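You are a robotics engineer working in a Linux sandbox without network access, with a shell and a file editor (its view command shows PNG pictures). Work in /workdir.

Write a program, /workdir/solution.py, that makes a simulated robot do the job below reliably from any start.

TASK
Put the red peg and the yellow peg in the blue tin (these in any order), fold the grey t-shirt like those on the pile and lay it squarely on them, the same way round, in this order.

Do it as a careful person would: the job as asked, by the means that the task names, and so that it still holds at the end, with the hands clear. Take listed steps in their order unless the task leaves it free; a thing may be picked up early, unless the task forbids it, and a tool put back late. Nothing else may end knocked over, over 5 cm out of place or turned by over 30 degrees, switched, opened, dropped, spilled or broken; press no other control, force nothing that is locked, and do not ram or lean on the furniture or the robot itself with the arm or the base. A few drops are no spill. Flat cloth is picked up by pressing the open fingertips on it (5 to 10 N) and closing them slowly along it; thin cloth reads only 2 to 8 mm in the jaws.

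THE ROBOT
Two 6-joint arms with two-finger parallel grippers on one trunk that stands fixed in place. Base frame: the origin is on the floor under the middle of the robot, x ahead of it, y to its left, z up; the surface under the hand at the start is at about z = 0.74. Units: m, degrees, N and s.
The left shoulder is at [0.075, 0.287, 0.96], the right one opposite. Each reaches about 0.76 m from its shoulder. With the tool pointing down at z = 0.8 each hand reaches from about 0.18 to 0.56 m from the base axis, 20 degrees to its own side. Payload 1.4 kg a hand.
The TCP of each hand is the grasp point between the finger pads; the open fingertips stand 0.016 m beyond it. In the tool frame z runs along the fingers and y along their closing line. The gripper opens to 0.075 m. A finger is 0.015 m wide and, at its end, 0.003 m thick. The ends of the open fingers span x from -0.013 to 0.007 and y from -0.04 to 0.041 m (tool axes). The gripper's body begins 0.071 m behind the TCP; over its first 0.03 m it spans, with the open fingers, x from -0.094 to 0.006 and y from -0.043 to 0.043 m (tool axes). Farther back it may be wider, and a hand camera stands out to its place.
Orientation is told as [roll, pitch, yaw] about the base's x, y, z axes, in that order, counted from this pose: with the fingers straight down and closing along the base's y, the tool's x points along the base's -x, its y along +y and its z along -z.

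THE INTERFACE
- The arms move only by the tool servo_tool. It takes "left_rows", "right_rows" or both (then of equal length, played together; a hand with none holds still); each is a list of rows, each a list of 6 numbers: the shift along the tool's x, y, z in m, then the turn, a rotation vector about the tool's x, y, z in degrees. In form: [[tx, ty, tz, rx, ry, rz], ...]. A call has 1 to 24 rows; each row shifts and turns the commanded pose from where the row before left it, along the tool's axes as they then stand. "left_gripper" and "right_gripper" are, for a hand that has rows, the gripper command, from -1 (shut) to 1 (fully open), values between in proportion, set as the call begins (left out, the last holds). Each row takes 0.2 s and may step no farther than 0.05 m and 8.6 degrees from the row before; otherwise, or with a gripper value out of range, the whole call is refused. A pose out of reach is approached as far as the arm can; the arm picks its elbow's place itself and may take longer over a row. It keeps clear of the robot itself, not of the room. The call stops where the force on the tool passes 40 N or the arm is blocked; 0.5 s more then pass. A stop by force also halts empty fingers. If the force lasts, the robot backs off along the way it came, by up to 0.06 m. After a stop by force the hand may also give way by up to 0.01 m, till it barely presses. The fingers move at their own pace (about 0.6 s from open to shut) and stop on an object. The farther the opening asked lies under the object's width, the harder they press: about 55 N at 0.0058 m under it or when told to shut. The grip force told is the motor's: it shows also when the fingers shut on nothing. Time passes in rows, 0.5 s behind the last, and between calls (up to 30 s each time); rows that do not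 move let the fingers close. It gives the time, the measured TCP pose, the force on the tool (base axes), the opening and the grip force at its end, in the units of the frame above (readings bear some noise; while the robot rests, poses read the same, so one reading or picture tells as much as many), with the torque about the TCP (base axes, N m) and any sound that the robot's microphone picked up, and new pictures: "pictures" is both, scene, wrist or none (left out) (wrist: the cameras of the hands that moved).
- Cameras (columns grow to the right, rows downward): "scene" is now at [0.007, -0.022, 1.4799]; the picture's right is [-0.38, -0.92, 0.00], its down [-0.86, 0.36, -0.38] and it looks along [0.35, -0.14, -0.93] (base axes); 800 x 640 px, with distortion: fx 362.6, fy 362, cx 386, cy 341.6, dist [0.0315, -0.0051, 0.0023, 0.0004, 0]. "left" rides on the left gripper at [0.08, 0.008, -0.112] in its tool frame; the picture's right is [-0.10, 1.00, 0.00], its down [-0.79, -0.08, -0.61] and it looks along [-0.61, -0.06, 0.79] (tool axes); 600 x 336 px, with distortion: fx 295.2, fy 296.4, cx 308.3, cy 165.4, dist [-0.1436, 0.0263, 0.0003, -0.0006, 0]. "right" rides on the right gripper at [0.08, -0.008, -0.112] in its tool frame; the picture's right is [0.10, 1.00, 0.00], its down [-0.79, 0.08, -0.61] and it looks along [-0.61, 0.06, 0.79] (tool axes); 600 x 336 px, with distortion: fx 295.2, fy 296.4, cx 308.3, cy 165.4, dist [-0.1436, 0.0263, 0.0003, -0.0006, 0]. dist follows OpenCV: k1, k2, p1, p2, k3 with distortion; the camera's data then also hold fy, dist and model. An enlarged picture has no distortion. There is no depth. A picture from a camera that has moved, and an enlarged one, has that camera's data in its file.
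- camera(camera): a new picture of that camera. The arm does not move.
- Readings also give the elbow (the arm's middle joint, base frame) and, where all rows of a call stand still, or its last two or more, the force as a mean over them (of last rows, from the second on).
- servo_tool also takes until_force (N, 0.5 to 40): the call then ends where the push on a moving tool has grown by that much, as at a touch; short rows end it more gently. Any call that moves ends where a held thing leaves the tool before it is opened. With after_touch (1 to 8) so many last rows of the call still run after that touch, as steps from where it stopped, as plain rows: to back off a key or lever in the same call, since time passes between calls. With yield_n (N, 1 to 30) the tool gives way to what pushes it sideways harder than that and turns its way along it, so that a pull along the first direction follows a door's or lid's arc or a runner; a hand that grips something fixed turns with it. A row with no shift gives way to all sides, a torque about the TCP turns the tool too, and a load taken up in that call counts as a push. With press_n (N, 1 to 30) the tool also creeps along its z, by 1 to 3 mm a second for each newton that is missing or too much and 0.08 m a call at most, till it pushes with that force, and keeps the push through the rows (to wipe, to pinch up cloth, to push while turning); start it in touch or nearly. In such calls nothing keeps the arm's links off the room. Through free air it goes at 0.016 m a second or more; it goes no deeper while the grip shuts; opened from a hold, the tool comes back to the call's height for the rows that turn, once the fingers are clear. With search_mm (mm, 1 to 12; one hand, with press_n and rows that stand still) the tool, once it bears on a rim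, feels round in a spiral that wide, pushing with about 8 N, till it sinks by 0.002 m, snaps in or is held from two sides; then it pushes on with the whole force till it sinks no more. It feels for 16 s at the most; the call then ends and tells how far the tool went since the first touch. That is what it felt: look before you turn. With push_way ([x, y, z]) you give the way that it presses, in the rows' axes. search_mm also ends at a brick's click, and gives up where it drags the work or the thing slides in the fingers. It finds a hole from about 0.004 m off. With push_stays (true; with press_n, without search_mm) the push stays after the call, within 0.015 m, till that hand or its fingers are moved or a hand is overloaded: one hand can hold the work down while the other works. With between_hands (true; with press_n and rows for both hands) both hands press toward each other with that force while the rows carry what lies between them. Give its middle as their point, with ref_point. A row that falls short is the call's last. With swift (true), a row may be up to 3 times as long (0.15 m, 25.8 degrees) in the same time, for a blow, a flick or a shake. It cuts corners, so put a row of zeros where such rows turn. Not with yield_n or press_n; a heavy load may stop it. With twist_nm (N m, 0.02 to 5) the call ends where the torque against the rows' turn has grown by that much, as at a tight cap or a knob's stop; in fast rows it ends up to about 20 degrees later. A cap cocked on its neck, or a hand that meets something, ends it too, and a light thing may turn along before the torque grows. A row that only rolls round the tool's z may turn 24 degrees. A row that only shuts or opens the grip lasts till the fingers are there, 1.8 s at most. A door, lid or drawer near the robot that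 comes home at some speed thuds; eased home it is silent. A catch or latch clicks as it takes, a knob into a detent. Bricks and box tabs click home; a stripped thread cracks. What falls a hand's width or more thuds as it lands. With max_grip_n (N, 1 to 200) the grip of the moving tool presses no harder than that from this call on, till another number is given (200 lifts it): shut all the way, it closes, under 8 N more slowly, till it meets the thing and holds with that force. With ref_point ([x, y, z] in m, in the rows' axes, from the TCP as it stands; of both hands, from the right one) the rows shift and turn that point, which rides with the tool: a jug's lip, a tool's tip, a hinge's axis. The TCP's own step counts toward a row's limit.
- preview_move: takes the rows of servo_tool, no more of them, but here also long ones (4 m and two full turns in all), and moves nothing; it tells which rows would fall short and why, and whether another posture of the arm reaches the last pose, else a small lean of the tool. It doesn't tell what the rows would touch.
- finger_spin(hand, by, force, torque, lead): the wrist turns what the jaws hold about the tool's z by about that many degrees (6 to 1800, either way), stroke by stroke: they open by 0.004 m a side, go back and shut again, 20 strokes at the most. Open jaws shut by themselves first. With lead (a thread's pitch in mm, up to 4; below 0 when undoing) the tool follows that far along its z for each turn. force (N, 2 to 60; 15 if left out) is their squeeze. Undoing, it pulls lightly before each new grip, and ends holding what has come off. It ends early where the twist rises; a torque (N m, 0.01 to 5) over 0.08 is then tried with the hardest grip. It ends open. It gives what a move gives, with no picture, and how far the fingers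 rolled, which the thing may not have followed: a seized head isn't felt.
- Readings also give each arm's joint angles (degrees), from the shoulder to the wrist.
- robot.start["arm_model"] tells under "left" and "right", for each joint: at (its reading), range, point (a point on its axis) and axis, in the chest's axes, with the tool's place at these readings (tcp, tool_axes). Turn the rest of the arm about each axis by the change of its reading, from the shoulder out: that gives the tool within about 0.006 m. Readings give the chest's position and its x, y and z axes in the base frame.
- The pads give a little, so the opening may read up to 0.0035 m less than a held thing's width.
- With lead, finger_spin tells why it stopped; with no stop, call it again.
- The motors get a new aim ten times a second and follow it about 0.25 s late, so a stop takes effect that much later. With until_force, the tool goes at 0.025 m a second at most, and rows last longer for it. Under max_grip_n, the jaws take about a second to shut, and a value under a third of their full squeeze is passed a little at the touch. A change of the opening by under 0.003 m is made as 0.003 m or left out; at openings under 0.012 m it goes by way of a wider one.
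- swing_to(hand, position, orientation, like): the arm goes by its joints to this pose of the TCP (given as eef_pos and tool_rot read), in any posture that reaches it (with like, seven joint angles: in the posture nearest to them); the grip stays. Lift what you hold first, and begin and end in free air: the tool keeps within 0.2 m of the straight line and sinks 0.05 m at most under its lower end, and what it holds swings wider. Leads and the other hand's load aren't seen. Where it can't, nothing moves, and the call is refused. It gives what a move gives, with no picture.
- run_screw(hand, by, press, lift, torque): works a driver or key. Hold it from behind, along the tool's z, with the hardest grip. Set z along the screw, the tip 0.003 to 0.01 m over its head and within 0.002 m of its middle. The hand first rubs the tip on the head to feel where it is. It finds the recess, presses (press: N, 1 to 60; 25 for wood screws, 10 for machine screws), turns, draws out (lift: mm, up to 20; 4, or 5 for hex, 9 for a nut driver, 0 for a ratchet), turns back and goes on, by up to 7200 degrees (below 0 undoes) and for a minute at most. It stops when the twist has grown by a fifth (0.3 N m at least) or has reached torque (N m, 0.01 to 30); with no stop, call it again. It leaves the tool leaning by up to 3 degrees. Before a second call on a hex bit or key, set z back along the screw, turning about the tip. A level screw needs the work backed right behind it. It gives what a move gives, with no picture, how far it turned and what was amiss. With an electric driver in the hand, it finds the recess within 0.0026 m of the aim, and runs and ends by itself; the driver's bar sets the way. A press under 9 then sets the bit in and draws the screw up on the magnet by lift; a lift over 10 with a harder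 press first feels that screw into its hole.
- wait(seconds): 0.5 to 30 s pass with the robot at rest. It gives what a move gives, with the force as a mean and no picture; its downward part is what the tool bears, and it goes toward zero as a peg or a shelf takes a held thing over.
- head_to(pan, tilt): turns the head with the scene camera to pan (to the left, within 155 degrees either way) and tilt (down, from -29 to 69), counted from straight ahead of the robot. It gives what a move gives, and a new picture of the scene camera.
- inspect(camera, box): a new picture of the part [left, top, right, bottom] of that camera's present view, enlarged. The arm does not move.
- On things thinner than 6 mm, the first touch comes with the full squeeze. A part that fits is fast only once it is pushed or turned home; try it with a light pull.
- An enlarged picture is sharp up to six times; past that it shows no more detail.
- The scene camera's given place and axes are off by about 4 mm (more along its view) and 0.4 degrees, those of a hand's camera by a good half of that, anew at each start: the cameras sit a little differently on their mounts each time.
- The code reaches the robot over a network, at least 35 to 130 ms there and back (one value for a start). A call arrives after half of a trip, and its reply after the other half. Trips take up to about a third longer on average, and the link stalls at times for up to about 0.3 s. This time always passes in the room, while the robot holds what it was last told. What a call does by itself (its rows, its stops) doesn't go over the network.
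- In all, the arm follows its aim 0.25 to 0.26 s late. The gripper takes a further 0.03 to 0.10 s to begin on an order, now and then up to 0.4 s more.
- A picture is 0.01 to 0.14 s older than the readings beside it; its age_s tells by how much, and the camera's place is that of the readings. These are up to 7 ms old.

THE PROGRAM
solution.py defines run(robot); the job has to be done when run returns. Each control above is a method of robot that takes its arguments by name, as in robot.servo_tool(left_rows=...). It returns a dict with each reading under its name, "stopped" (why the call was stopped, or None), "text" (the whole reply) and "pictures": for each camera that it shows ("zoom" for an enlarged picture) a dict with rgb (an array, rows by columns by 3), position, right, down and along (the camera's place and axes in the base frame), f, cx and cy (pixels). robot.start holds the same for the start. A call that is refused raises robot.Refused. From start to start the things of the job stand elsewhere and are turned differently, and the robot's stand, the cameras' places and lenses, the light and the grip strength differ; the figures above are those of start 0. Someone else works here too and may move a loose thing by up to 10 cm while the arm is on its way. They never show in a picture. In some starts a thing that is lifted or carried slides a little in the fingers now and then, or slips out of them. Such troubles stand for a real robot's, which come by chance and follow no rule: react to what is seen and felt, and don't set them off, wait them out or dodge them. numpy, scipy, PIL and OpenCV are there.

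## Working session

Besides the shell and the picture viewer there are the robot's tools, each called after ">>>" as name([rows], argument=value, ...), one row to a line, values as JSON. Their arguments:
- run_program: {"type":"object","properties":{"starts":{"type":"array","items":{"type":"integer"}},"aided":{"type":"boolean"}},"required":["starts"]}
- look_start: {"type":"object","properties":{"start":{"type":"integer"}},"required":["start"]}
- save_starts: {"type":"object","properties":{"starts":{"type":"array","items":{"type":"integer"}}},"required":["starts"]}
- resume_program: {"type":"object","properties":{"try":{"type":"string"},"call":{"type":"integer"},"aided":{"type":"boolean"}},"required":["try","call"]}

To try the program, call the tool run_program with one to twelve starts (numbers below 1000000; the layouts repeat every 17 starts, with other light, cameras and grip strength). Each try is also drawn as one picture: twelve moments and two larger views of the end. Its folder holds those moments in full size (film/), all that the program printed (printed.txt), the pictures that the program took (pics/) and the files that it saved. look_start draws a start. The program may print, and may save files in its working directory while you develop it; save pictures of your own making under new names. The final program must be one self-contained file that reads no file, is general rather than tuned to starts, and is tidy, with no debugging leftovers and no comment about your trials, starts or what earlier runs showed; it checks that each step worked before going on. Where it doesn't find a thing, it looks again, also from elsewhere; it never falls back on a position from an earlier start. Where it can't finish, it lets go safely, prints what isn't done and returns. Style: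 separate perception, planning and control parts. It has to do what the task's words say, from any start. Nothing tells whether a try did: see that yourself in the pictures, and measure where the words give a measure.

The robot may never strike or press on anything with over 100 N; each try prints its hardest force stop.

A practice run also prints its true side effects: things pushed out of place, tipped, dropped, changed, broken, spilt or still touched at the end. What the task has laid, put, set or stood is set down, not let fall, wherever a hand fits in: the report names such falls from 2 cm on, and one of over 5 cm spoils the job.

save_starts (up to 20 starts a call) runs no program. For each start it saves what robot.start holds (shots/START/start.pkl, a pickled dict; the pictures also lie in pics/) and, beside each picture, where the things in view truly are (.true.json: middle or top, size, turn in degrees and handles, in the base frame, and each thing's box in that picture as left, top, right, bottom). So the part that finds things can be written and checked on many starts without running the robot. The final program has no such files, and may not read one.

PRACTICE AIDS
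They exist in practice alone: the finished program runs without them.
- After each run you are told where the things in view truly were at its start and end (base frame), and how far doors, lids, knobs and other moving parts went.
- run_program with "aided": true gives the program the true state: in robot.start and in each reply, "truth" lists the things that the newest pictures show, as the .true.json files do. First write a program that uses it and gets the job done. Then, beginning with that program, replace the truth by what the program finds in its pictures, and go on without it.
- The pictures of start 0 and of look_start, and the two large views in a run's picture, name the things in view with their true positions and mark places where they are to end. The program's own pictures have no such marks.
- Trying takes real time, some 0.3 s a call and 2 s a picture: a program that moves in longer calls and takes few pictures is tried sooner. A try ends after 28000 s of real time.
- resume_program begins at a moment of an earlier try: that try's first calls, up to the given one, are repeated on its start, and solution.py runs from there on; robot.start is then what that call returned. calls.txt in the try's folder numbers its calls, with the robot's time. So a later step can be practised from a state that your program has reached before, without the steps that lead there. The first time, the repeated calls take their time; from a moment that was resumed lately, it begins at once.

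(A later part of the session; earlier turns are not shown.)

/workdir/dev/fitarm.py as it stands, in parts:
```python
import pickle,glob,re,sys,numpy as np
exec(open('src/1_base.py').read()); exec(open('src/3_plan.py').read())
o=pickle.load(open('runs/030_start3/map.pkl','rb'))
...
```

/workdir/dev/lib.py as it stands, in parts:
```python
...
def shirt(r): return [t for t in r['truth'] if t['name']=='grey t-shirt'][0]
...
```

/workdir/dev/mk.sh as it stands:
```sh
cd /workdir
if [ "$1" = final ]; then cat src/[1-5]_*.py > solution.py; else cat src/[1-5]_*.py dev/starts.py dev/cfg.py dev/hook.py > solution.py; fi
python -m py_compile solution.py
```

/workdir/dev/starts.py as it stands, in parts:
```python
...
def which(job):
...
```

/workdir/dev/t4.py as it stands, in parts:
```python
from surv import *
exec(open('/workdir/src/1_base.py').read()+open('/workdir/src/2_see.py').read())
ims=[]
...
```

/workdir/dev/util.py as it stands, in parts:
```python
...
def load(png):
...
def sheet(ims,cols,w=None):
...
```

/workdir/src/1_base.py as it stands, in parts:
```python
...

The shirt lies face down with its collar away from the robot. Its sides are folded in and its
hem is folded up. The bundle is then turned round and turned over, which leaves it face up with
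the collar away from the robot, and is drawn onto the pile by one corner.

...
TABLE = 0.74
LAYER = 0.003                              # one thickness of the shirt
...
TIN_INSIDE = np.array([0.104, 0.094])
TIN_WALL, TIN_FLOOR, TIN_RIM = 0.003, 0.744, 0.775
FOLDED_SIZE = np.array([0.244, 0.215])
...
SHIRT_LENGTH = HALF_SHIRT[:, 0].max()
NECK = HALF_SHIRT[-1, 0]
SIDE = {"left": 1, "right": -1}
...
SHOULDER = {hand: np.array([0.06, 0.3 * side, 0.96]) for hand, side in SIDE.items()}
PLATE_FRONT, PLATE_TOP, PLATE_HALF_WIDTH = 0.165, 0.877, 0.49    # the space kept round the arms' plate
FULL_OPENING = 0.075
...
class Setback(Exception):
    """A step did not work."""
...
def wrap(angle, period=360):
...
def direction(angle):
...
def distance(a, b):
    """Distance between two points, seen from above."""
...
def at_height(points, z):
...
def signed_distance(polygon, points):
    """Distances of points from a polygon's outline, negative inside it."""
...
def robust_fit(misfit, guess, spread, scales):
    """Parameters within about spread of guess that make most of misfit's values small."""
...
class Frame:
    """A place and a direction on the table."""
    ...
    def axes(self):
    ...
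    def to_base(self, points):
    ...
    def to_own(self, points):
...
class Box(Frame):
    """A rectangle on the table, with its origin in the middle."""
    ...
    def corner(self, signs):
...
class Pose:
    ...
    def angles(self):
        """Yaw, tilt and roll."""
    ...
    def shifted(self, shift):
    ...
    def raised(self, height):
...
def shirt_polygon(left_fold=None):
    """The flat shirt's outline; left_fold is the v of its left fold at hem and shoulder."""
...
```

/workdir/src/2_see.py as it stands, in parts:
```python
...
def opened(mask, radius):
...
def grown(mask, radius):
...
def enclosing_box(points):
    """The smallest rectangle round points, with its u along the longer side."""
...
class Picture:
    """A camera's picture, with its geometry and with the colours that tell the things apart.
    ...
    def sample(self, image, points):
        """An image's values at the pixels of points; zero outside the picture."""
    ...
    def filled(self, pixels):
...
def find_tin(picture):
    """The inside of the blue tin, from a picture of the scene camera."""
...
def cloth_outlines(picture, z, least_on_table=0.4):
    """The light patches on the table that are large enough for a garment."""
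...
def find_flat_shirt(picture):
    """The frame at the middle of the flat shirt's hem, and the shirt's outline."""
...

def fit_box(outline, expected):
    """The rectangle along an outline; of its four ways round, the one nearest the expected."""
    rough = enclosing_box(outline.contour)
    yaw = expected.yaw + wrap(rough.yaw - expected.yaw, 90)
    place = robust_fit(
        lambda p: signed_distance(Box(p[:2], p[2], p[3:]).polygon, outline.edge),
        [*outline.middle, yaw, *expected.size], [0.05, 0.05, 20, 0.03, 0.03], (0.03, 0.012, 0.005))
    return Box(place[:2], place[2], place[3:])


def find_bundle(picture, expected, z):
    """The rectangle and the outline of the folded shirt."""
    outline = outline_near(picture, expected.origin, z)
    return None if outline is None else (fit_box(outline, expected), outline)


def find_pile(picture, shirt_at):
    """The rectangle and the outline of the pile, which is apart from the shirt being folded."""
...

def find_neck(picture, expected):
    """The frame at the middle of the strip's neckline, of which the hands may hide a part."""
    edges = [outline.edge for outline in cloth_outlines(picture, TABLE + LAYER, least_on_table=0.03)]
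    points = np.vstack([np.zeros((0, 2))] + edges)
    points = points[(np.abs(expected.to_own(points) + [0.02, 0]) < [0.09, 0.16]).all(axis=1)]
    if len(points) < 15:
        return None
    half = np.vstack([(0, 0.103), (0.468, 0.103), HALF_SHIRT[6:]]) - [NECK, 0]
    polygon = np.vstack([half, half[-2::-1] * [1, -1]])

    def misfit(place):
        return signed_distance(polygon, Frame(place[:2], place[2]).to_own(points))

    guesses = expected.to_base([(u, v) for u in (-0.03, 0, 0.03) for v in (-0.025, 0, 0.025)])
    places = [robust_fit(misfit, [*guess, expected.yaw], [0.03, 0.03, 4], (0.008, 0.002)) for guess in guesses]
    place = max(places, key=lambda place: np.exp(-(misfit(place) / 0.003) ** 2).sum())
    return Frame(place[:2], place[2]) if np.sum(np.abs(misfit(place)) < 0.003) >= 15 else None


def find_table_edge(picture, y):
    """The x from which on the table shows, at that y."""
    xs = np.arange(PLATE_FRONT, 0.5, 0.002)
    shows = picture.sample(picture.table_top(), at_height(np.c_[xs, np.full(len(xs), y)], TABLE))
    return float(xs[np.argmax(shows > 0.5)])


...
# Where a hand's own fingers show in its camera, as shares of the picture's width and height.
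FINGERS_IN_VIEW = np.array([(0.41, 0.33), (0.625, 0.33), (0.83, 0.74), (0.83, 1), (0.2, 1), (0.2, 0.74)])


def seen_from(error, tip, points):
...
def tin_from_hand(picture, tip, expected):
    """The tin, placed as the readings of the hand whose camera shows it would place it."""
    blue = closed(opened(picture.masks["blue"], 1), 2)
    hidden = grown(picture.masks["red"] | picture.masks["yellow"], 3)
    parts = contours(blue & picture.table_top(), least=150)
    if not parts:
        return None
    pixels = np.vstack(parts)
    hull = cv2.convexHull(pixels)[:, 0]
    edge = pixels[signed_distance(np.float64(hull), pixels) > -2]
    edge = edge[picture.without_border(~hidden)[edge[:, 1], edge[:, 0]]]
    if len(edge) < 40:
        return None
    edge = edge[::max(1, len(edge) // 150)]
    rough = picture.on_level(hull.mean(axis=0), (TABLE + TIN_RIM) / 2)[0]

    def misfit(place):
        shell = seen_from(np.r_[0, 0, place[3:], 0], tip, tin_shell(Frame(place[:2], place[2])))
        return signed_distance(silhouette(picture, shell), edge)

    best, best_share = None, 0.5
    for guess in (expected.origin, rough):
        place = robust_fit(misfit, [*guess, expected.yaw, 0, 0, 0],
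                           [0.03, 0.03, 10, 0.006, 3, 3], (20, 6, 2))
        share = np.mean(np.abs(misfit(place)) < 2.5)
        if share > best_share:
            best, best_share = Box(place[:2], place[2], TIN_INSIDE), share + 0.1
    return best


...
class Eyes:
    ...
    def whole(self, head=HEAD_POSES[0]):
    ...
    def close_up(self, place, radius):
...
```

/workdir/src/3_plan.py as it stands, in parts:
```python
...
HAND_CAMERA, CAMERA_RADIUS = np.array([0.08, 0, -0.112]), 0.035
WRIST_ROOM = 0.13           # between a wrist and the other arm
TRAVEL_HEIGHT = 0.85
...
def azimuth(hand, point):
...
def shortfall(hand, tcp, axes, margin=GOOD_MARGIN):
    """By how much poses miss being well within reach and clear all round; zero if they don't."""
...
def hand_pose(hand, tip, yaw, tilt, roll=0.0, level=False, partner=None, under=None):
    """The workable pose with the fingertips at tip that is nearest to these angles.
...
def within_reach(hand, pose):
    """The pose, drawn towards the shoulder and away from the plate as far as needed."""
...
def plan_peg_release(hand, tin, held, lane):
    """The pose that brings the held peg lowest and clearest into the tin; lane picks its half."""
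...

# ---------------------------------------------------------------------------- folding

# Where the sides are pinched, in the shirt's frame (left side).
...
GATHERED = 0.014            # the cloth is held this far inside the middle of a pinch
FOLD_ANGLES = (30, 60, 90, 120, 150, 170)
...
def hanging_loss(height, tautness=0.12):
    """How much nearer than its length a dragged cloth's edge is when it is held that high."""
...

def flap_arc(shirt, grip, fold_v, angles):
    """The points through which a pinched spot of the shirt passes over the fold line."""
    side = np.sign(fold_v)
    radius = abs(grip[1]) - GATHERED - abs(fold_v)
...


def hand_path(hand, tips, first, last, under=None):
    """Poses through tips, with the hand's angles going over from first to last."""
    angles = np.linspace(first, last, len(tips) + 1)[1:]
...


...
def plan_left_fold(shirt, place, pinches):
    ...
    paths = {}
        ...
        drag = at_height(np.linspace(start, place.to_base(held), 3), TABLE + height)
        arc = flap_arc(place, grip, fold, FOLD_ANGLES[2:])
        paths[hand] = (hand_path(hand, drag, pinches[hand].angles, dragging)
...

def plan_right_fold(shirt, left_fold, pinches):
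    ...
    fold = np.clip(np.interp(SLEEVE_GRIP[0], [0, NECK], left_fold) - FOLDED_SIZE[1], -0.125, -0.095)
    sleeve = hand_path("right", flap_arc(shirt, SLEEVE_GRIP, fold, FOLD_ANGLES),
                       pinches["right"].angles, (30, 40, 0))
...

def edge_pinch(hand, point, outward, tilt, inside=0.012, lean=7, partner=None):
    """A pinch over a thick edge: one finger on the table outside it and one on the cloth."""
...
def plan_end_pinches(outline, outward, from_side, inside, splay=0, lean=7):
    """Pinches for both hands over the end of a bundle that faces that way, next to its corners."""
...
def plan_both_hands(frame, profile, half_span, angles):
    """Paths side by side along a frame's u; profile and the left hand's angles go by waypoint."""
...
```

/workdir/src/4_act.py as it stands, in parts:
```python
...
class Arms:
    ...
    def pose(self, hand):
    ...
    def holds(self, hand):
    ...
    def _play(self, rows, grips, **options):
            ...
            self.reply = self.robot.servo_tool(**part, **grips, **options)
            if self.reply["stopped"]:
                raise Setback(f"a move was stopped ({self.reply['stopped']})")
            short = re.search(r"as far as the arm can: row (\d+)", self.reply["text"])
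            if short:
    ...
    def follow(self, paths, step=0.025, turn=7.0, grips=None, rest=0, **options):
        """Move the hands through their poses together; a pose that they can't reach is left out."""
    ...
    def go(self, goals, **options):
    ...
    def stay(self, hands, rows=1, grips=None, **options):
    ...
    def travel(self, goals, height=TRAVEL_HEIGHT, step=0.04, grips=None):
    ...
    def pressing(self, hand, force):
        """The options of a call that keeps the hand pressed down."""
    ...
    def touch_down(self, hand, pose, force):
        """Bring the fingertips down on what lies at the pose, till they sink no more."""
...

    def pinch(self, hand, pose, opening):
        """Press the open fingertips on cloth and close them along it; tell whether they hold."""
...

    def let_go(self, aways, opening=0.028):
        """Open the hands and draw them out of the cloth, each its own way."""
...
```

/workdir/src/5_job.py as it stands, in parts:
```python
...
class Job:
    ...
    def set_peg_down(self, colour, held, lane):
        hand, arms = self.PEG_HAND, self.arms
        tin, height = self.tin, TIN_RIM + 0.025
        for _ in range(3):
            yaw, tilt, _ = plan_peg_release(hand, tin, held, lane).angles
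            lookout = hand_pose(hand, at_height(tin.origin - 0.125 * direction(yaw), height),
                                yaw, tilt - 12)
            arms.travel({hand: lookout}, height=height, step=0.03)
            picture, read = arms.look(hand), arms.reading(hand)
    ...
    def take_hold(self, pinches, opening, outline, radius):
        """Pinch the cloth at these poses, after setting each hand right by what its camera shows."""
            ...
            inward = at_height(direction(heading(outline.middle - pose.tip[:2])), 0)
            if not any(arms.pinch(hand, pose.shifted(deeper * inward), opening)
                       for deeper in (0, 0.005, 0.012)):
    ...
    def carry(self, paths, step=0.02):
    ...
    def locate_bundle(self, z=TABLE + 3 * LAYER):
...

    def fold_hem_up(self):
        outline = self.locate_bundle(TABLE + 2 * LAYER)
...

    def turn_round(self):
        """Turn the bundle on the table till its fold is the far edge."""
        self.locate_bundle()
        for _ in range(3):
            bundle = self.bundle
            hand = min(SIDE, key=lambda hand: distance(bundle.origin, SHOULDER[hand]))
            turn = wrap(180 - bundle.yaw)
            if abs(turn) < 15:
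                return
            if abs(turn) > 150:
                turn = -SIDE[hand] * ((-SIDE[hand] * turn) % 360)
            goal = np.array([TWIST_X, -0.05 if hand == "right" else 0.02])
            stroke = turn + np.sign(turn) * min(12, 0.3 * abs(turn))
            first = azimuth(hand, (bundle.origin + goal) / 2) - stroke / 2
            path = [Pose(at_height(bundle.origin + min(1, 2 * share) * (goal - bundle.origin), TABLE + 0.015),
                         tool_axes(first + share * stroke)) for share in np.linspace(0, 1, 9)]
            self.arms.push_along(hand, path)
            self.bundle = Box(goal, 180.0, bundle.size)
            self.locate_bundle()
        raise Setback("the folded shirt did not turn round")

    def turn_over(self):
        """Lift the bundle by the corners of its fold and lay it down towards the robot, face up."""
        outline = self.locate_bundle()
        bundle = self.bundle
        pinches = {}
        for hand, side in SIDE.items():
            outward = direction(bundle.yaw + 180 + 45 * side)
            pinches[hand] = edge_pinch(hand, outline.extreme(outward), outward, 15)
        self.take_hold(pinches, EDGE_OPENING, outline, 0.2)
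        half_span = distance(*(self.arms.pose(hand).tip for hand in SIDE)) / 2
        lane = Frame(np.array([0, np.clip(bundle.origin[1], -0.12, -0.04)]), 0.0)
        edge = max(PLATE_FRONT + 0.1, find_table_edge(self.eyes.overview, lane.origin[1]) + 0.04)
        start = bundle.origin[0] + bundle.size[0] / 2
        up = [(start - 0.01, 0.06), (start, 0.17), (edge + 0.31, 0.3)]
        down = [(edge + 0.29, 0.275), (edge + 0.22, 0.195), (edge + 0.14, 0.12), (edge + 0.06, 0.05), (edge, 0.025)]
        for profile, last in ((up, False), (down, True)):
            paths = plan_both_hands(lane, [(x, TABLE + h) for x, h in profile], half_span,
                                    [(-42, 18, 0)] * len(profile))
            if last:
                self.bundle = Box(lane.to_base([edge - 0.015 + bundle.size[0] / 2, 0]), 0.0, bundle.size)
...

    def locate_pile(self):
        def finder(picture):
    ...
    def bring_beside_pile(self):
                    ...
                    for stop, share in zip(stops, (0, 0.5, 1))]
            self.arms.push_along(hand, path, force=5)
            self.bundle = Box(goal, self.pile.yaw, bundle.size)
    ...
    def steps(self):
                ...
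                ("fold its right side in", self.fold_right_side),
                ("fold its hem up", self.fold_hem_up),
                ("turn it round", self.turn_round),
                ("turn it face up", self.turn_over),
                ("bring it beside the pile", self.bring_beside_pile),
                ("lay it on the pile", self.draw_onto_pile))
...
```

View /workdir/tmp/a.png

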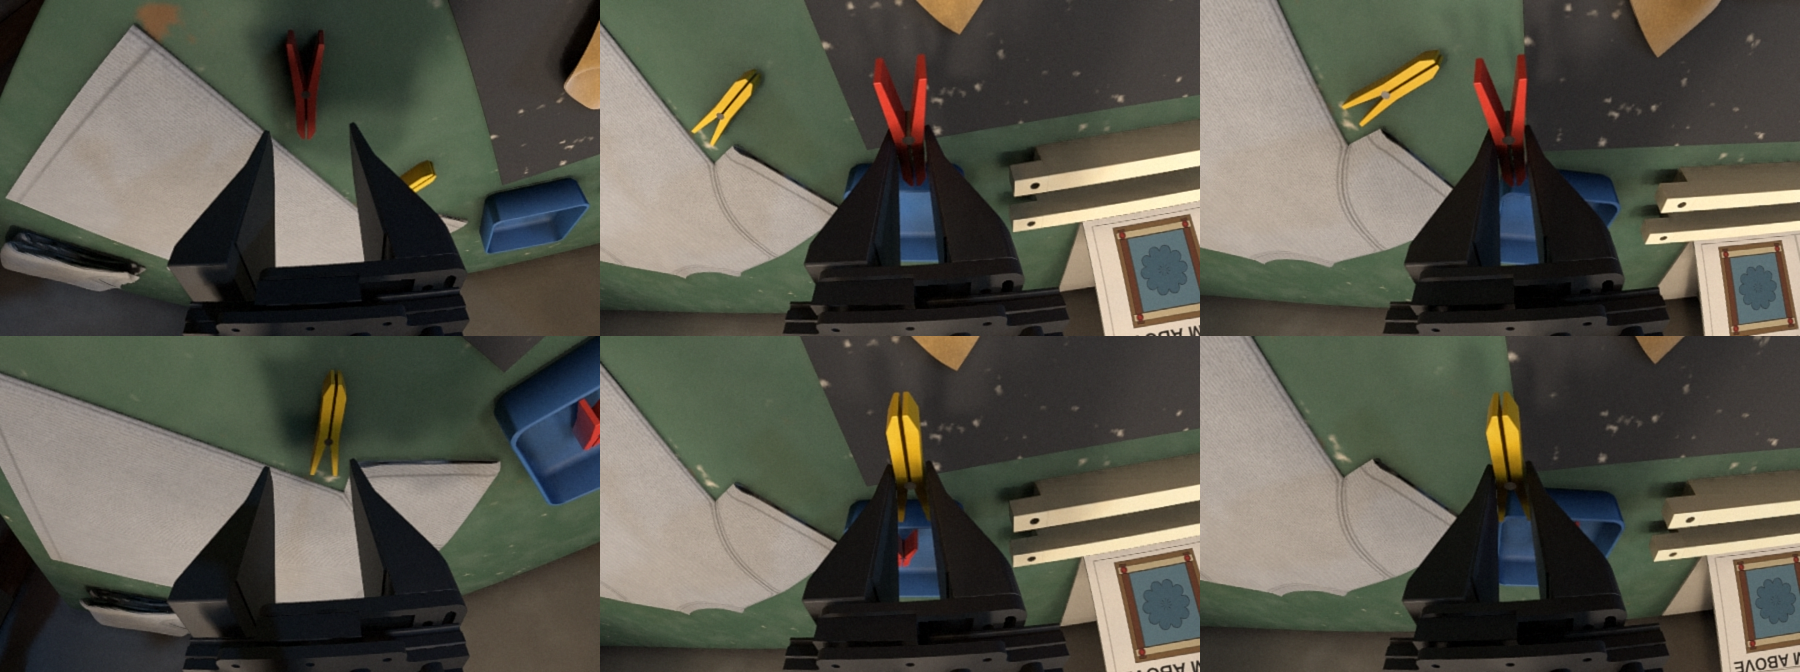

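```bash
cd /workdir && cp -r src src_A && python - <<'E'
import re
def sub(path, old, new, count=1):
    s=open(path).read()
    assert old in s, (path, old[:60])
    open(path,'w').write(s.replace(old,new,count))
def between(path, a, b, new):
    s=open(path).read(); i=s.index(a); j=s.index(b,i)
    open(path,'w').write(s[:i]+new+s[j:])

# ---- base
sub('src/1_base.py','''The shirt lies face down with its collar away from the robot. Its sides are folded in and its
hem is folded up. The bundle is then turned round and turned over, which leaves it face up with
the collar away from the robot, and is drawn onto the pile by one corner.''',
'''The shirt lies face down with its collar away from the robot. Its sides are folded in, the strip
is turned round on the table, and its shoulders are folded over onto its hem. That leaves it face
up with the collar away from the robot. It is then drawn onto the pile by one corner.''')

# ---- see
between('src/2_see.py','def fit_box(','def find_bundle(','''def fit_box(outline, expected):
    """The rectangle along an outline; of its ways round, the one nearest the expected."""
    rough = enclosing_box(outline.contour)
    period = 180 if expected.size[0] > 1.5 * expected.size[1] else 90
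    yaw = expected.yaw + wrap(rough.yaw - expected.yaw, period)
    place = robust_fit(
        lambda p: signed_distance(Box(p[:2], p[2], p[3:]).polygon, outline.edge),
        [*outline.middle, yaw, *expected.size], [0.05, 0.05, 20, 0.03, 0.03], (0.03, 0.012, 0.005))
    return Box(place[:2], place[2], place[3:])


''')
between('src/2_see.py','def find_neck(','def find_table_edge(','''def find_strip_end(picture, polygon, expected):
    """The frame at the end of a strip that has this outline; the hands may hide a part of it."""
    edges = [outline.edge for outline in cloth_outlines(picture, TABLE + LAYER, least_on_table=0.03)]
    points = np.vstack([np.zeros((0, 2))] + edges)
    points = points[(np.abs(expected.to_own(points) + [0.03, 0]) < [0.1, 0.16]).all(axis=1)]
    if len(points) < 15:
        return None

    def misfit(place):
        return signed_distance(polygon, Frame(place[:2], place[2]).to_own(points))

    guesses = expected.to_base([(u, v) for u in (-0.03, 0, 0.03) for v in (-0.02, 0.02)])
    places = [robust_fit(misfit, [*guess, expected.yaw], [0.03, 0.02, 4], (0.008, 0.003)) for guess in guesses]
    place = max(places, key=lambda place: np.exp(-(misfit(place) / 0.004) ** 2).sum())
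    return Frame(place[:2], place[2]) if np.sum(np.abs(misfit(place)) < 0.004) >= 15 else None


class Room:
    """The bare table and the place of the shirt, by a picture of the scene camera."""

    CORNER, CELL, CELLS = np.array([0.0, -0.9]), 0.005, (200, 300)

    def __init__(self, picture, shirt):
        points = self.CORNER + self.CELL * np.indices(self.CELLS).reshape(2, -1).T
        bare = picture.sample(picture.table, at_height(points, TABLE)) > 0.5
        taken = ~bare & (signed_distance(shirt.polygon, points) > 0.02)
        taken = opened(taken.reshape(self.CELLS), 0.02 / self.CELL)     # stains don't count
        self.depth = self.CELL * (ndimage.distance_transform_edt(~taken) - ndimage.distance_transform_edt(taken))

    def clearance(self, points):
        return ndimage.map_coordinates(self.depth, ((points - self.CORNER) / self.CELL).T, order=1, mode="nearest")


''')
sub('src/2_see.py','''FINGERS_IN_VIEW = np.array([(0.41, 0.33), (0.625, 0.33), (0.83, 0.74), (0.83, 1), (0.2, 1), (0.2, 0.74)])
''','''FINGERS_IN_VIEW = np.array([(0.41, 0.33), (0.625, 0.33), (0.83, 0.74), (0.83, 1), (0.2, 1), (0.2, 0.74)])
SHUT_FINGERS_IN_VIEW = np.array([(0.47, 0.35), (0.565, 0.35), (0.71, 0.76), (0.72, 1), (0.31, 1), (0.32, 0.76)])
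''')
sub('src/2_see.py','''    hidden = grown(picture.masks["red"] | picture.masks["yellow"], 3)
''','''    hidden = (grown(picture.masks["red"] | picture.masks["yellow"], 3)
              | picture.filled(SHUT_FINGERS_IN_VIEW * picture.shape[::-1]))
''')

# ---- plan
sub('src/3_plan.py','WRIST_ROOM = 0.13 ','WRIST_ROOM = 0.145')
sub('src/3_plan.py','''# ---------------------------------------------------------------------------- folding
''','''def plan_tin_lookout(hand, tin, release):
    """A pose over the tin's near side from which the hand's camera sees the tin round the fingers."""
    yaw, tilt, _ = release.angles
    back = min(0.05 * np.tan(np.radians(min(tilt + 30, 80))), 0.125)
    return hand_pose(hand, at_height(tin.origin - back * direction(yaw), TIN_RIM + 0.035), yaw, tilt - 3)


# ---------------------------------------------------------------------------- folding
''')
between('src/3_plan.py','def flap_arc(','def hand_path(','''def inward_finger(pose, middle):
    """The level direction, along the closing line, of the finger that is nearer the middle."""
    way = direction(pose.angles[0] + 90)
    return way * np.sign(way @ (middle - pose.tip[:2]))


def held_spot(shirt, pinch):
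    """The spot of the shirt that a pinch holds, in the shirt's frame."""
    inward = inward_finger(pinch, shirt.to_base([SHIRT_LENGTH / 2, 0]))
    return shirt.to_own(pinch.tip[:2] + GATHERED * inward)


def flap_arc(shirt, held, fold_v, angles):
    """The points through which a held spot of the shirt passes over the fold line."""
    radius = held[1] - fold_v
    return [at_height(shirt.to_base([held[0], fold_v + radius * direction(angle)[0]]),
                      TABLE + 0.006 + 0.87 * abs(radius) * direction(angle)[1]) for angle in angles]


''')
sub('src/3_plan.py','arc = flap_arc(place, grip, fold, FOLD_ANGLES[2:])','arc = flap_arc(place, grip - [0, GATHERED], fold, FOLD_ANGLES[2:])')
between('src/3_plan.py','    sleeve = hand_path("right", flap_arc(','def edge_pinch(','''    sleeve = hand_path("right", flap_arc(shirt, held_spot(shirt, pinches["right"]), fold, FOLD_ANGLES),
                       pinches["right"].angles, (30, 40, 0))
    hem = hand_path("left", flap_arc(shirt, held_spot(shirt, pinches["left"]) + [0.005, 0], -0.097, FOLD_ANGLES),
                    pinches["left"].angles, (35, -15, -30), under=sleeve)
    return {"left": hem, "right": sleeve}


def turning_spots(yaw):
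    """Where the hands press on the strip, from its middle, for a quarter turn from that yaw on."""
    spot = np.array([0.11, -0.045 if wrap(yaw) > -45 and wrap(yaw) < 90 else 0.045])
    return {"right": spot, "left": -spot}


def plan_turning_way(strip, near_end, room, things):
    """The places through which the strip turns clockwise till its collar points at the robot."""
    turn = wrap(180 - strip.yaw + 135) - 135
    yaws = strip.yaw + np.linspace(0, turn, max(2, round(abs(turn) / 22.5)) + 1)
    rim = np.linspace(strip.polygon, np.roll(strip.polygon, 1, axis=0), 7)[1:].reshape(-1, 2)
    rim = strip.to_own(rim)

    def places(middles):
        return [Box(middle, yaw, strip.size) for middle, yaw in zip([strip.origin, *middles.reshape(-1, 2)], yaws)]

    def residuals(middles):
        way = places(middles)
        points = np.vstack([place.to_base(rim) for place in way[1:]])
        stretch = [distance(place.to_base(spot), SHOULDER[hand])
                   for place in way[1:] for hand, spot in turning_spots(place.yaw + 45).items()]
        return np.concatenate([
            0.7 * np.diff([place.origin for place in way], axis=0).ravel(),
            (way[-1].origin - [near_end + strip.size[0] / 2, -0.05]) * [10, 0.5],
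            3 * np.maximum(0, np.array(stretch) - 0.58),
            0.7 * np.minimum(0, room.clearance(points) - 0.01),
            *[5 * np.minimum(0, signed_distance(thing, points) - 0.03) for thing in things]])

    return places(least_squares(residuals, np.tile(strip.origin, len(yaws) - 1), diff_step=1e-3, max_nfev=30).x)


def plan_turning_stroke(way):
    """Both hands' poses as they press on the strip and take it through these places."""
    paths, middle = {}, way[len(way) // 2]
    for hand, spot in turning_spots(way[0].yaw).items():
        yaw = azimuth(hand, middle.to_base(spot)) - middle.yaw
        paths[hand] = [hand_pose(hand, at_height(place.to_base(spot), TABLE + 0.008), yaw + place.yaw, 10,
                                 partner=place.to_base(-spot)) for place in way]
    return paths


''')

# ---- act
sub('src/4_act.py','''            if self.reply["stopped"]:
                raise Setback(f"a move was stopped ({self.reply['stopped']})")
''','''            stopped = self.reply["stopped"]
            if stopped and "left the tool" in stopped:
                return count
            if stopped:
                raise Setback(f"a move was stopped ({stopped})")
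''')
between('src/4_act.py','    def pinch(','    def let_go(','''    def pinch(self, hand, pose, opening, middle):
        """Press the open fingertips on cloth and close them along it; tell whether they hold.

        Closing draws the cloth outward from its middle, so it is first pushed inward by as much.
        """
        self.go({hand: pose.raised(0.016)}, grips={hand: opening}, rest=1)
        for _ in range(2):
            if distance(self.pose(hand).tip, pose.tip) > 0.004:
                self.go({hand: pose.raised(0.014)}, rest=1)
        self.touch_down(hand, pose, 7)
        self.error[hand][2] += TABLE + 0.003 - self.pose(hand).tip[2]
        slack = at_height(inward_finger(pose, middle) * opening / 2, 0)
        self.go({hand: self.pose(hand).shifted(slack)}, step=0.008, **self.pressing(hand, 7))
        for width in (0.03, 0.012):
            if width < opening - 0.015:
                self.stay([hand], grips={hand: width}, **self.pressing(hand, 7))
        self.stay([hand], grips={hand: 0})
        return self.holds(hand)

''')
s=open('src/4_act.py').read(); i=s.index('    def let_go(')
open('src/4_act.py','w').write(s[:i]+'''    def rise(self, shifts):
        """Shift the hands a little, each its own way, and lift them clear."""
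        paths = {}
        for hand, shift in shifts.items():
            out = self.pose(hand).shifted(at_height(shift, 0.008))
            paths[hand] = [within_reach(hand, out), hand_pose(hand, out.raised(0.06).tip, *out.angles)]
        self.follow(paths)

    def let_go(self, aways, opening=0.028):
        """Open the hands and draw them out of the cloth."""
        self.stay(aways, grips={hand: opening for hand in aways})
        self.rise(aways)

    def push_along(self, paths, opening, force=6):
        """Press the open fingertips on folded cloth and take it along the paths over the table."""
        self.travel({hand: path[0].raised(0.025) for hand, path in paths.items()},
                    grips={hand: opening for hand in paths})
        for hand, path in paths.items():
            self.touch_down(hand, path[0], force)
        offsets = {hand: self.pose(hand).tip - path[0].tip for hand, path in paths.items()}
        self.follow({hand: [pose.shifted(offsets[hand]) for pose in path[1:]] for hand, path in paths.items()},
                    step=0.015, turn=6.0, press_n=force)
        self.rise({hand: np.zeros(2) for hand in paths})


''')

# ---- job
sub('src/5_job.py','''            yaw, tilt, _ = plan_peg_release(hand, tin, held, lane).angles
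            lookout = hand_pose(hand, at_height(tin.origin - 0.125 * direction(yaw), height),
                                yaw, tilt - 12)
            arms.travel({hand: lookout}, height=height, step=0.03)''','''            lookout = plan_tin_lookout(hand, tin, plan_peg_release(hand, tin, held, lane))
            arms.travel({hand: lookout}, height=lookout.tip[2], step=0.03)''')
sub('src/5_job.py','tin, height = self.tin, TIN_RIM + 0.025','tin = self.tin')
sub('src/5_job.py','arms.pinch(hand, pose.shifted(deeper * inward), opening)','arms.pinch(hand, pose.shifted(deeper * inward), opening, outline.middle)')
between('src/5_job.py','    def fold_hem_up(','    def locate_pile(','''    def turn_round(self):
        """Turn the strip on the table, with both hands pressed on it, till its collar is the near end."""
        self.locate_bundle(TABLE + 2 * LAYER)
        self.locate_pile()
        room = Room(self.eyes.whole(), self.bundle)
        near_end = max(PLATE_FRONT + 0.06, find_table_edge(self.eyes.overview, 0) + 0.025)
        things = [self.pile.polygon, Box(self.tin.origin, self.tin.yaw, TIN_INSIDE + 2 * TIN_WALL).polygon]
        for _ in range(4):
            way = plan_turning_way(self.bundle, near_end, room, things)
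            way = [place for place in way if abs(place.yaw - way[0].yaw) < 108]
            self.arms.push_along(plan_turning_stroke(way), 0.04)
            self.bundle = way[-1]
            self.locate_bundle(TABLE + 2 * LAYER)
            if abs(wrap(self.bundle.yaw - 180)) < 15 and abs(self.bundle.corner((1, 0))[0] - near_end - 0.015) < 0.035:
                return
        raise Setback("the strip did not turn round")

    def fold_shoulders_over(self):
        """Lift the shoulders, which draws the hem within reach, and lay them just beyond the hem."""
        outline = self.locate_bundle(TABLE + 2 * LAYER)
        strip = Box(self.bundle.origin, wrap(self.bundle.yaw - 180), self.bundle.size)
        pinches = plan_end_pinches(outline, -strip.axes[0], FROM_SIDE, INSIDE, SPLAY)
        tips = np.array([pose.tip for pose in pinches.values()])
        half_span = distance(*tips) / 2 + 0.005
        self.take_hold(pinches, END_OPENING, outline, 0.25)
        start, y = tips.mean(axis=0)[:2]
        lane, height, top = Frame(np.array([0, y]), 0.0), 0.27, PLATE_FRONT + 0.055
        yaw = -88 + SPLAY
        self.carry(plan_both_hands(lane, [(start + 0.025, TABLE + 0.05), (start + 0.01, TABLE + 0.16), (top, TABLE + height)],
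                                   half_span, [(yaw, 25, 0), (yaw, 28, 5), (yaw, 32, 12)]), step=0.025)
        expected = Frame(lane.to_base([top + NECK - hanging_loss(height, 0.06), 0]), 0.0)
        polygon = Frame(strip.corner((1, 0)), strip.yaw).to_own(outline.contour[::3])
        hem = find_strip_end(self.eyes.close_up(expected.origin, 0.2), polygon, expected) or expected
        end, reach = -0.02, FOLDED_SIZE[0] - 0.025
        profile = [(end - reach * (1 + direction(angle)[0]), TABLE + 0.015 + 0.9 * reach * direction(angle)[1])
                   for angle in (90, 115, 140, 160, 176)]
        self.bundle = Box(hem.to_base([0.02 - FOLDED_SIZE[0] / 2, 0]), hem.yaw, FOLDED_SIZE)
        self.carry(plan_both_hands(hem, profile, half_span, np.linspace((yaw, 25, 0), (yaw + 3, 27, -15), 5)), step=0.025)
        self.arms.let_go({hand: hem.axes[0] * AWAY for hand in SIDE}, LET_GO)

''')
sub('src/5_job.py','self.arms.push_along(hand, path, force=5)','self.arms.push_along({hand: path}, FULL_OPENING, force=5)')
sub('src/5_job.py','''                ("fold its hem up", self.fold_hem_up),
                ("turn it round", self.turn_round),
                ("turn it face up", self.turn_over),
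''','''                ("turn it round", self.turn_round),
                ("fold its shoulders over", self.fold_shoulders_over),
''')
E
cat > dev/cfg.py <<'E'


TRACE="find_flat_shirt find_half_folded_shirt find_bundle find_pile find_strip_end plan_work_place find_table_edge tin_from_hand"
WATCH=("grey t-shirt",)
STEPS=range(8)
FROM_SIDE,INSIDE,SPLAY,END_OPENING,AWAY,LET_GO=0.022,0.01,0,0.05,0.02,0.028
def SETUP(job):
    global FROM_SIDE,INSIDE,SPLAY,END_OPENING,AWAY,LET_GO
    V={0:0,3:1,7:0,8:1,1:2,9:2}[which(job)]
    if V==1: INSIDE,END_OPENING,AWAY,LET_GO=0.004,0.05,0.0,0.06
    if V==2: FROM_SIDE,INSIDE,SPLAY,END_OPENING,AWAY,LET_GO=0.008,0.008,40,0.05,0.0,0.055
def FINISH(job): job.eyes.close_up(job.bundle.origin,0.25)
E
sh dev/mk.sh; cat dev/t6.py | head -30; cat dev/starts.py | cut -c1-200
```

```text
import sys; sys.path.insert(0,'/workdir/dev')
from util import *
for f in ('1_base','2_see','3_plan'): exec(open(f'/workdir/src/{f}.py').read())
np.set_printoptions(precision=3,suppress=True,linewidth=200)
import time
for f,e in (('runs/029_start1/pics/141_zoom.png',(0.58,-0.005)),('runs/027_start0/pics/138_zoom.png',(0.53,-0.06))):
    t=time.time(); print(find_neck(Picture(load(f)),Frame(np.array(e),0.)),time.time()-t)
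for X,Y in ((0.23,-0.12),(0.225,-0.1),(0.23,-0.03),(0.263,0)):
    sh=Frame(np.array([X,Y]),0.); P=plan_side_pinches(sh,'right'); print(X,Y,{h:(p.angles.round(),shortfall(h,p.tcp,p.axes).round()) for h,p in P.items()})
    print('   ',[(p.angles.round()) for p in plan_right_fold(sh,np.array([0.09,0.105]),P)['left']])
for X,Y in ((0.184,-0.08),(0.184,-0.23),(0.284,-0.13)):
    sh=Frame(np.array([X,Y]),0.); P=plan_side_pinches(sh,'left'); print(X,Y,{h:(p.angles.round(),shortfall(h,p.tcp,p.axes).round()) for h,p in P.items()})
STARTS={362.6: 0, 427.6: 1, 418.2: 2, 322.7: 3, 366.9: 4, 374.6: 5, 329.3: 6, 422.7: 7, 441.6: 8, 361.5: 9, 376.8: 10, 381.6: 11, 315.6: 12, 437.1: 13, 367.7: 14, 350.7: 15, 371.9: 16}
def which(job):
    f=job.arms.robot.r.camera(camera="scene")["pictures"]["scene"]["f"] if "scene" not in job.arms.robot.start["pictures"] else job.arms.robot.start["pictures"]["scene"]["f"]
    return STARTS.get(round(f,1))
```

```bash
cd /workdir && cat > dev/t7.py <<'E'
import sys; sys.path.insert(0,'/workdir/dev')
from util import *
for f in ('1_base','2_see','3_plan'): exec(open(f'/workdir/src/{f}.py').read())
np.set_printoptions(precision=3,suppress=True,linewidth=200)
import time
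ims=[]
for s,(x,y) in {0:(0.458,-0.03),3:(0.446,0.0),7:(0.45,-0.115),9:(0.44,-0.05),8:(0.51,-0.01),1:(0.47,-0.01)}.items():
    d=load(sorted(glob.glob(f'runs/031_start{s}/pics/*scene.png'))[1]); P=Picture(d)
    sh,o=find_flat_shirt(P); tin=find_tin(P); pile=find_pile(P,sh.to_base([0.2,0]))
    class S: polygon=sh.to_base(shirt_polygon())
    t=time.time()
    room=Room(P,S); near=max(PLATE_FRONT+0.06,find_table_edge(P,0)+0.025)
    things=[Box(tin.origin,tin.yaw,TIN_INSIDE+0.006).polygon]+([pile[0].polygon] if pile else [])
    strip=Box(np.array([x,y]),0.,np.array([0.475,0.19]))
    im=top(d,0.745,(0.1,0.85),(-0.65,0.35),res=0.0016)
    px=lambda p: np.int32(np.c_[(0.35-p[:,1])/0.0016,(0.85-p[:,0])/0.0016])
    for k in range(2):
        way=plan_turning_way(strip,near,room,things)
        way=[p for p in way if abs(p.yaw-way[0].yaw)<108]
        paths=plan_turning_stroke(way)
        for h,pp in paths.items(): print(s,h,[tuple(p.angles.round().astype(int).tolist()) for p in pp],max(shortfall(h,p.tcp,p.axes) for p in pp).round())
        for p in way: cv2.polylines(im,[px(p.polygon)],True,(0,0,255) if k else (255,0,0),1)
        for pp in paths.values(): cv2.polylines(im,[px(np.array([p.tip for p in pp]))],False,(0,255,255),2)
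        strip=way[-1]
    print(s,near,pile is not None,strip,time.time()-t); ims.append(im)
cv2.imwrite('tmp/a.png',sheet(ims,3))
E
python dev/t7.py
```

```text
0 right [(58, 16, -4), (35, 10, 0), (13, 10, 0), (-10, 10, 0), (-32, 10, 0)] 0.0
0 left [(6, 10, 0), (-17, 10, 0), (-39, 10, 0), (-62, 10, 0), (-84, 10, 0)] 0.0
0 right [(57, 10, 0), (35, 10, 0), (12, 10, 0), (-10, 10, 0), (-33, 10, 0)] 0.0
0 left [(9, 10, 0), (-14, 10, 0), (-36, 10, 0), (-59, 18, 4), (-81, 22, 8)] 0.0
0 0.225 True Box(origin=array([ 0.462, -0.034]), yaw=np.float64(-180.0), size=array([0.475, 0.19 ])) 0.9928061962127686
3 right [(68, 16, -4), (46, 10, 0), (23, 10, 0), (1, 10, 0), (-22, 10, 0)] 0.0
3 left [(15, 10, 0), (-7, 10, 0), (-30, 10, 0), (-52, 10, 0), (-75, 10, 0)] 0.0
3 right [(71, 10, 0), (49, 10, 0), (26, 10, 0), (4, 10, 0), (-19, 10, 0)] 0.0
3 left [(20, 10, 0), (-2, 10, 0), (-25, 10, 0), (-47, 14, 0), (-70, 20, 8)] 0.0
3 0.225 True Box(origin=array([ 0.462, -0.02 ]), yaw=np.float64(-180.0), size=array([0.475, 0.19 ])) 0.7613651752471924
7 right [(52, 10, 0), (29, 10, 0), (7, 10, 0), (-16, 10, 0), (-38, 10, 0)] 0.0
7 left [(0, 10, 0), (-23, 10, 0), (-45, 10, 0), (-68, 10, 0), (-90, 14, 0)] 0.0
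7 right [(51, 10, 0), (28, 10, 0), (6, 10, 0), (-17, 10, 0), (-39, 10, 0)] 0.0
7 left [(4, 10, 0), (-18, 10, 0), (-41, 12, 0), (-63, 22, 4), (-86, 26, 16)] 0.0
7 0.225 True Box(origin=array([ 0.458, -0.109]), yaw=np.float64(-180.0), size=array([0.475, 0.19 ])) 0.9084057807922363
9 right [(59, 12, 0), (36, 10, 0), (14, 10, 0), (-9, 10, 0), (-31, 10, 0)] 0.0
9 left [(4, 10, 0), (-18, 10, 0), (-41, 10, 0), (-63, 10, 0), (-86, 10, 0)] 0.0
9 right [(63, 10, 0), (40, 10, 0), (18, 10, 0), (-5, 10, 0), (-27, 10, 0)] 0.0
9 left [(9, 10, 0), (-13, 10, 0), (-36, 10, 0), (-58, 10, 0), (-81, 24, 8)] 0.0
9 0.225 False Box(origin=array([ 0.461, -0.047]), yaw=np.float64(-180.0), size=array([0.475, 0.19 ])) 0.8091883659362793
8 right [(62, 28, -8), (40, 18, -4), (17, 10, 0), (-5, 10, 0), (-28, 10, 0)] 0.0
8 left [(15, 10, 0), (-7, 10, 0), (-30, 10, 0), (-52, 10, 0), (-75, 12, 4)] 0.0
8 right [(68, 10, 0), (46, 10, 0), (23, 10, 0), (1, 10, 0), (-22, 10, 0)] 0.0
8 left [(21, 10, 0), (-1, 10, 0), (-24, 12, 0), (-46, 18, 4), (-64, 22, 8)] 0.0
8 0.25600000000000006 True Box(origin=array([0.493, 0.022]), yaw=np.float64(-180.0), size=array([0.475, 0.19 ])) 0.8212716579437256
1 right [(64, 18, -8), (42, 10, 0), (19, 10, 0), (-3, 10, 0), (-26, 10, 0)] 0.0
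1 left [(11, 10, 0), (-11, 10, 0), (-34, 10, 0), (-56, 10, 0), (-79, 10, 0)] 0.0
1 right [(66, 10, 0), (44, 10, 0), (21, 10, 0), (-1, 10, 0), (-24, 10, 0)] 0.0
1 left [(13, 10, 0), (-10, 10, 0), (-32, 10, 0), (-55, 14, 0), (-72, 20, 8)] 0.0
1 0.225 True Box(origin=array([ 0.462, -0.026]), yaw=np.float64(-180.0), size=array([0.475, 0.19 ])) 0.922290563583374
```

View /workdir/tmp/a.png

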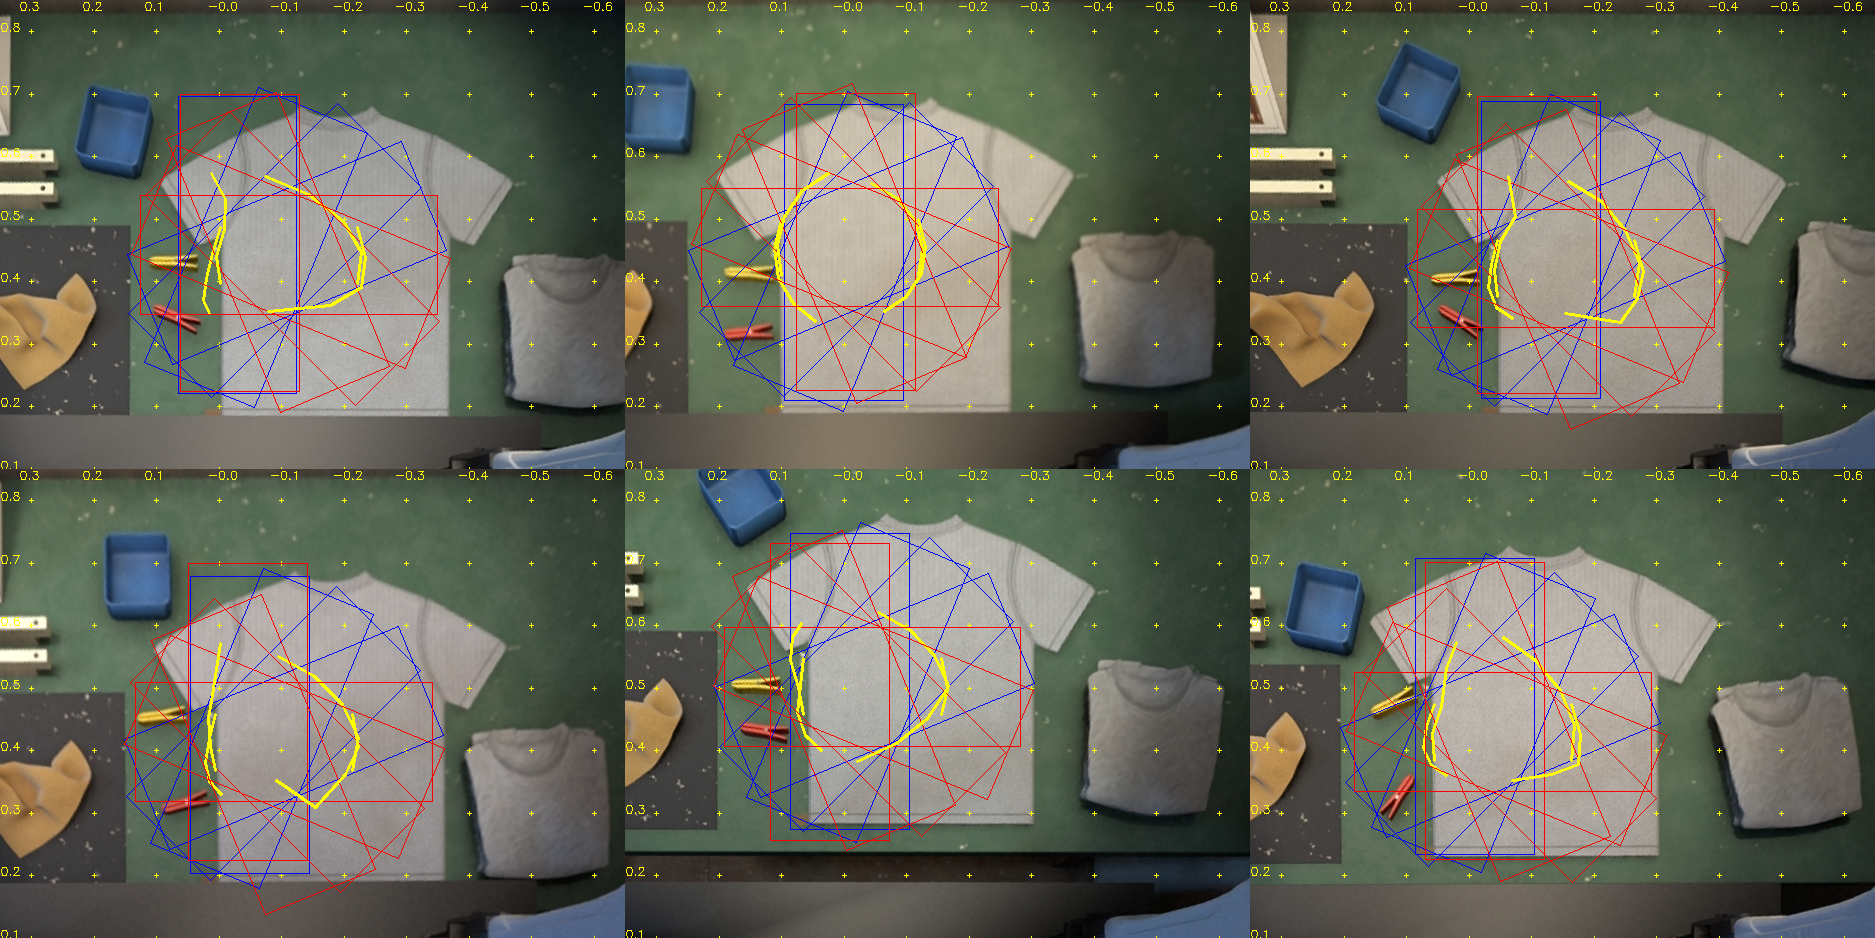

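```bash
cd /workdir && sed -i 's/(yaw + 3, 27, -15)/(yaw + 3, 27, ROLL)/; s/        yaw = -88 + SPLAY/        yaw = -88/; s/FROM_SIDE, INSIDE, SPLAY)/FROM_SIDE, INSIDE)/' src/5_job.py && cat > dev/cfg.py <<'E'


TRACE="find_flat_shirt find_half_folded_shirt find_bundle find_pile find_strip_end plan_work_place find_table_edge tin_from_hand"
WATCH=("grey t-shirt",)
STEPS=range(8)
FROM_SIDE,INSIDE,ROLL,END_OPENING,AWAY,LET_GO=0.022,0.01,-15,0.05,0.02,0.028
def SETUP(job):
    global FROM_SIDE,INSIDE,ROLL,END_OPENING,AWAY,LET_GO
    V={0:0,3:1,7:0,8:1,1:2,9:2}[which(job)]
    if V==1: INSIDE,END_OPENING,AWAY,LET_GO=0.004,0.05,0.0,0.06
    if V==2: INSIDE,ROLL,AWAY,LET_GO=0.007,-30,0.01,0.05
def FINISH(job): job.eyes.close_up(job.bundle.origin,0.25)
E
sh dev/mk.sh
```

```text
(no output)
```

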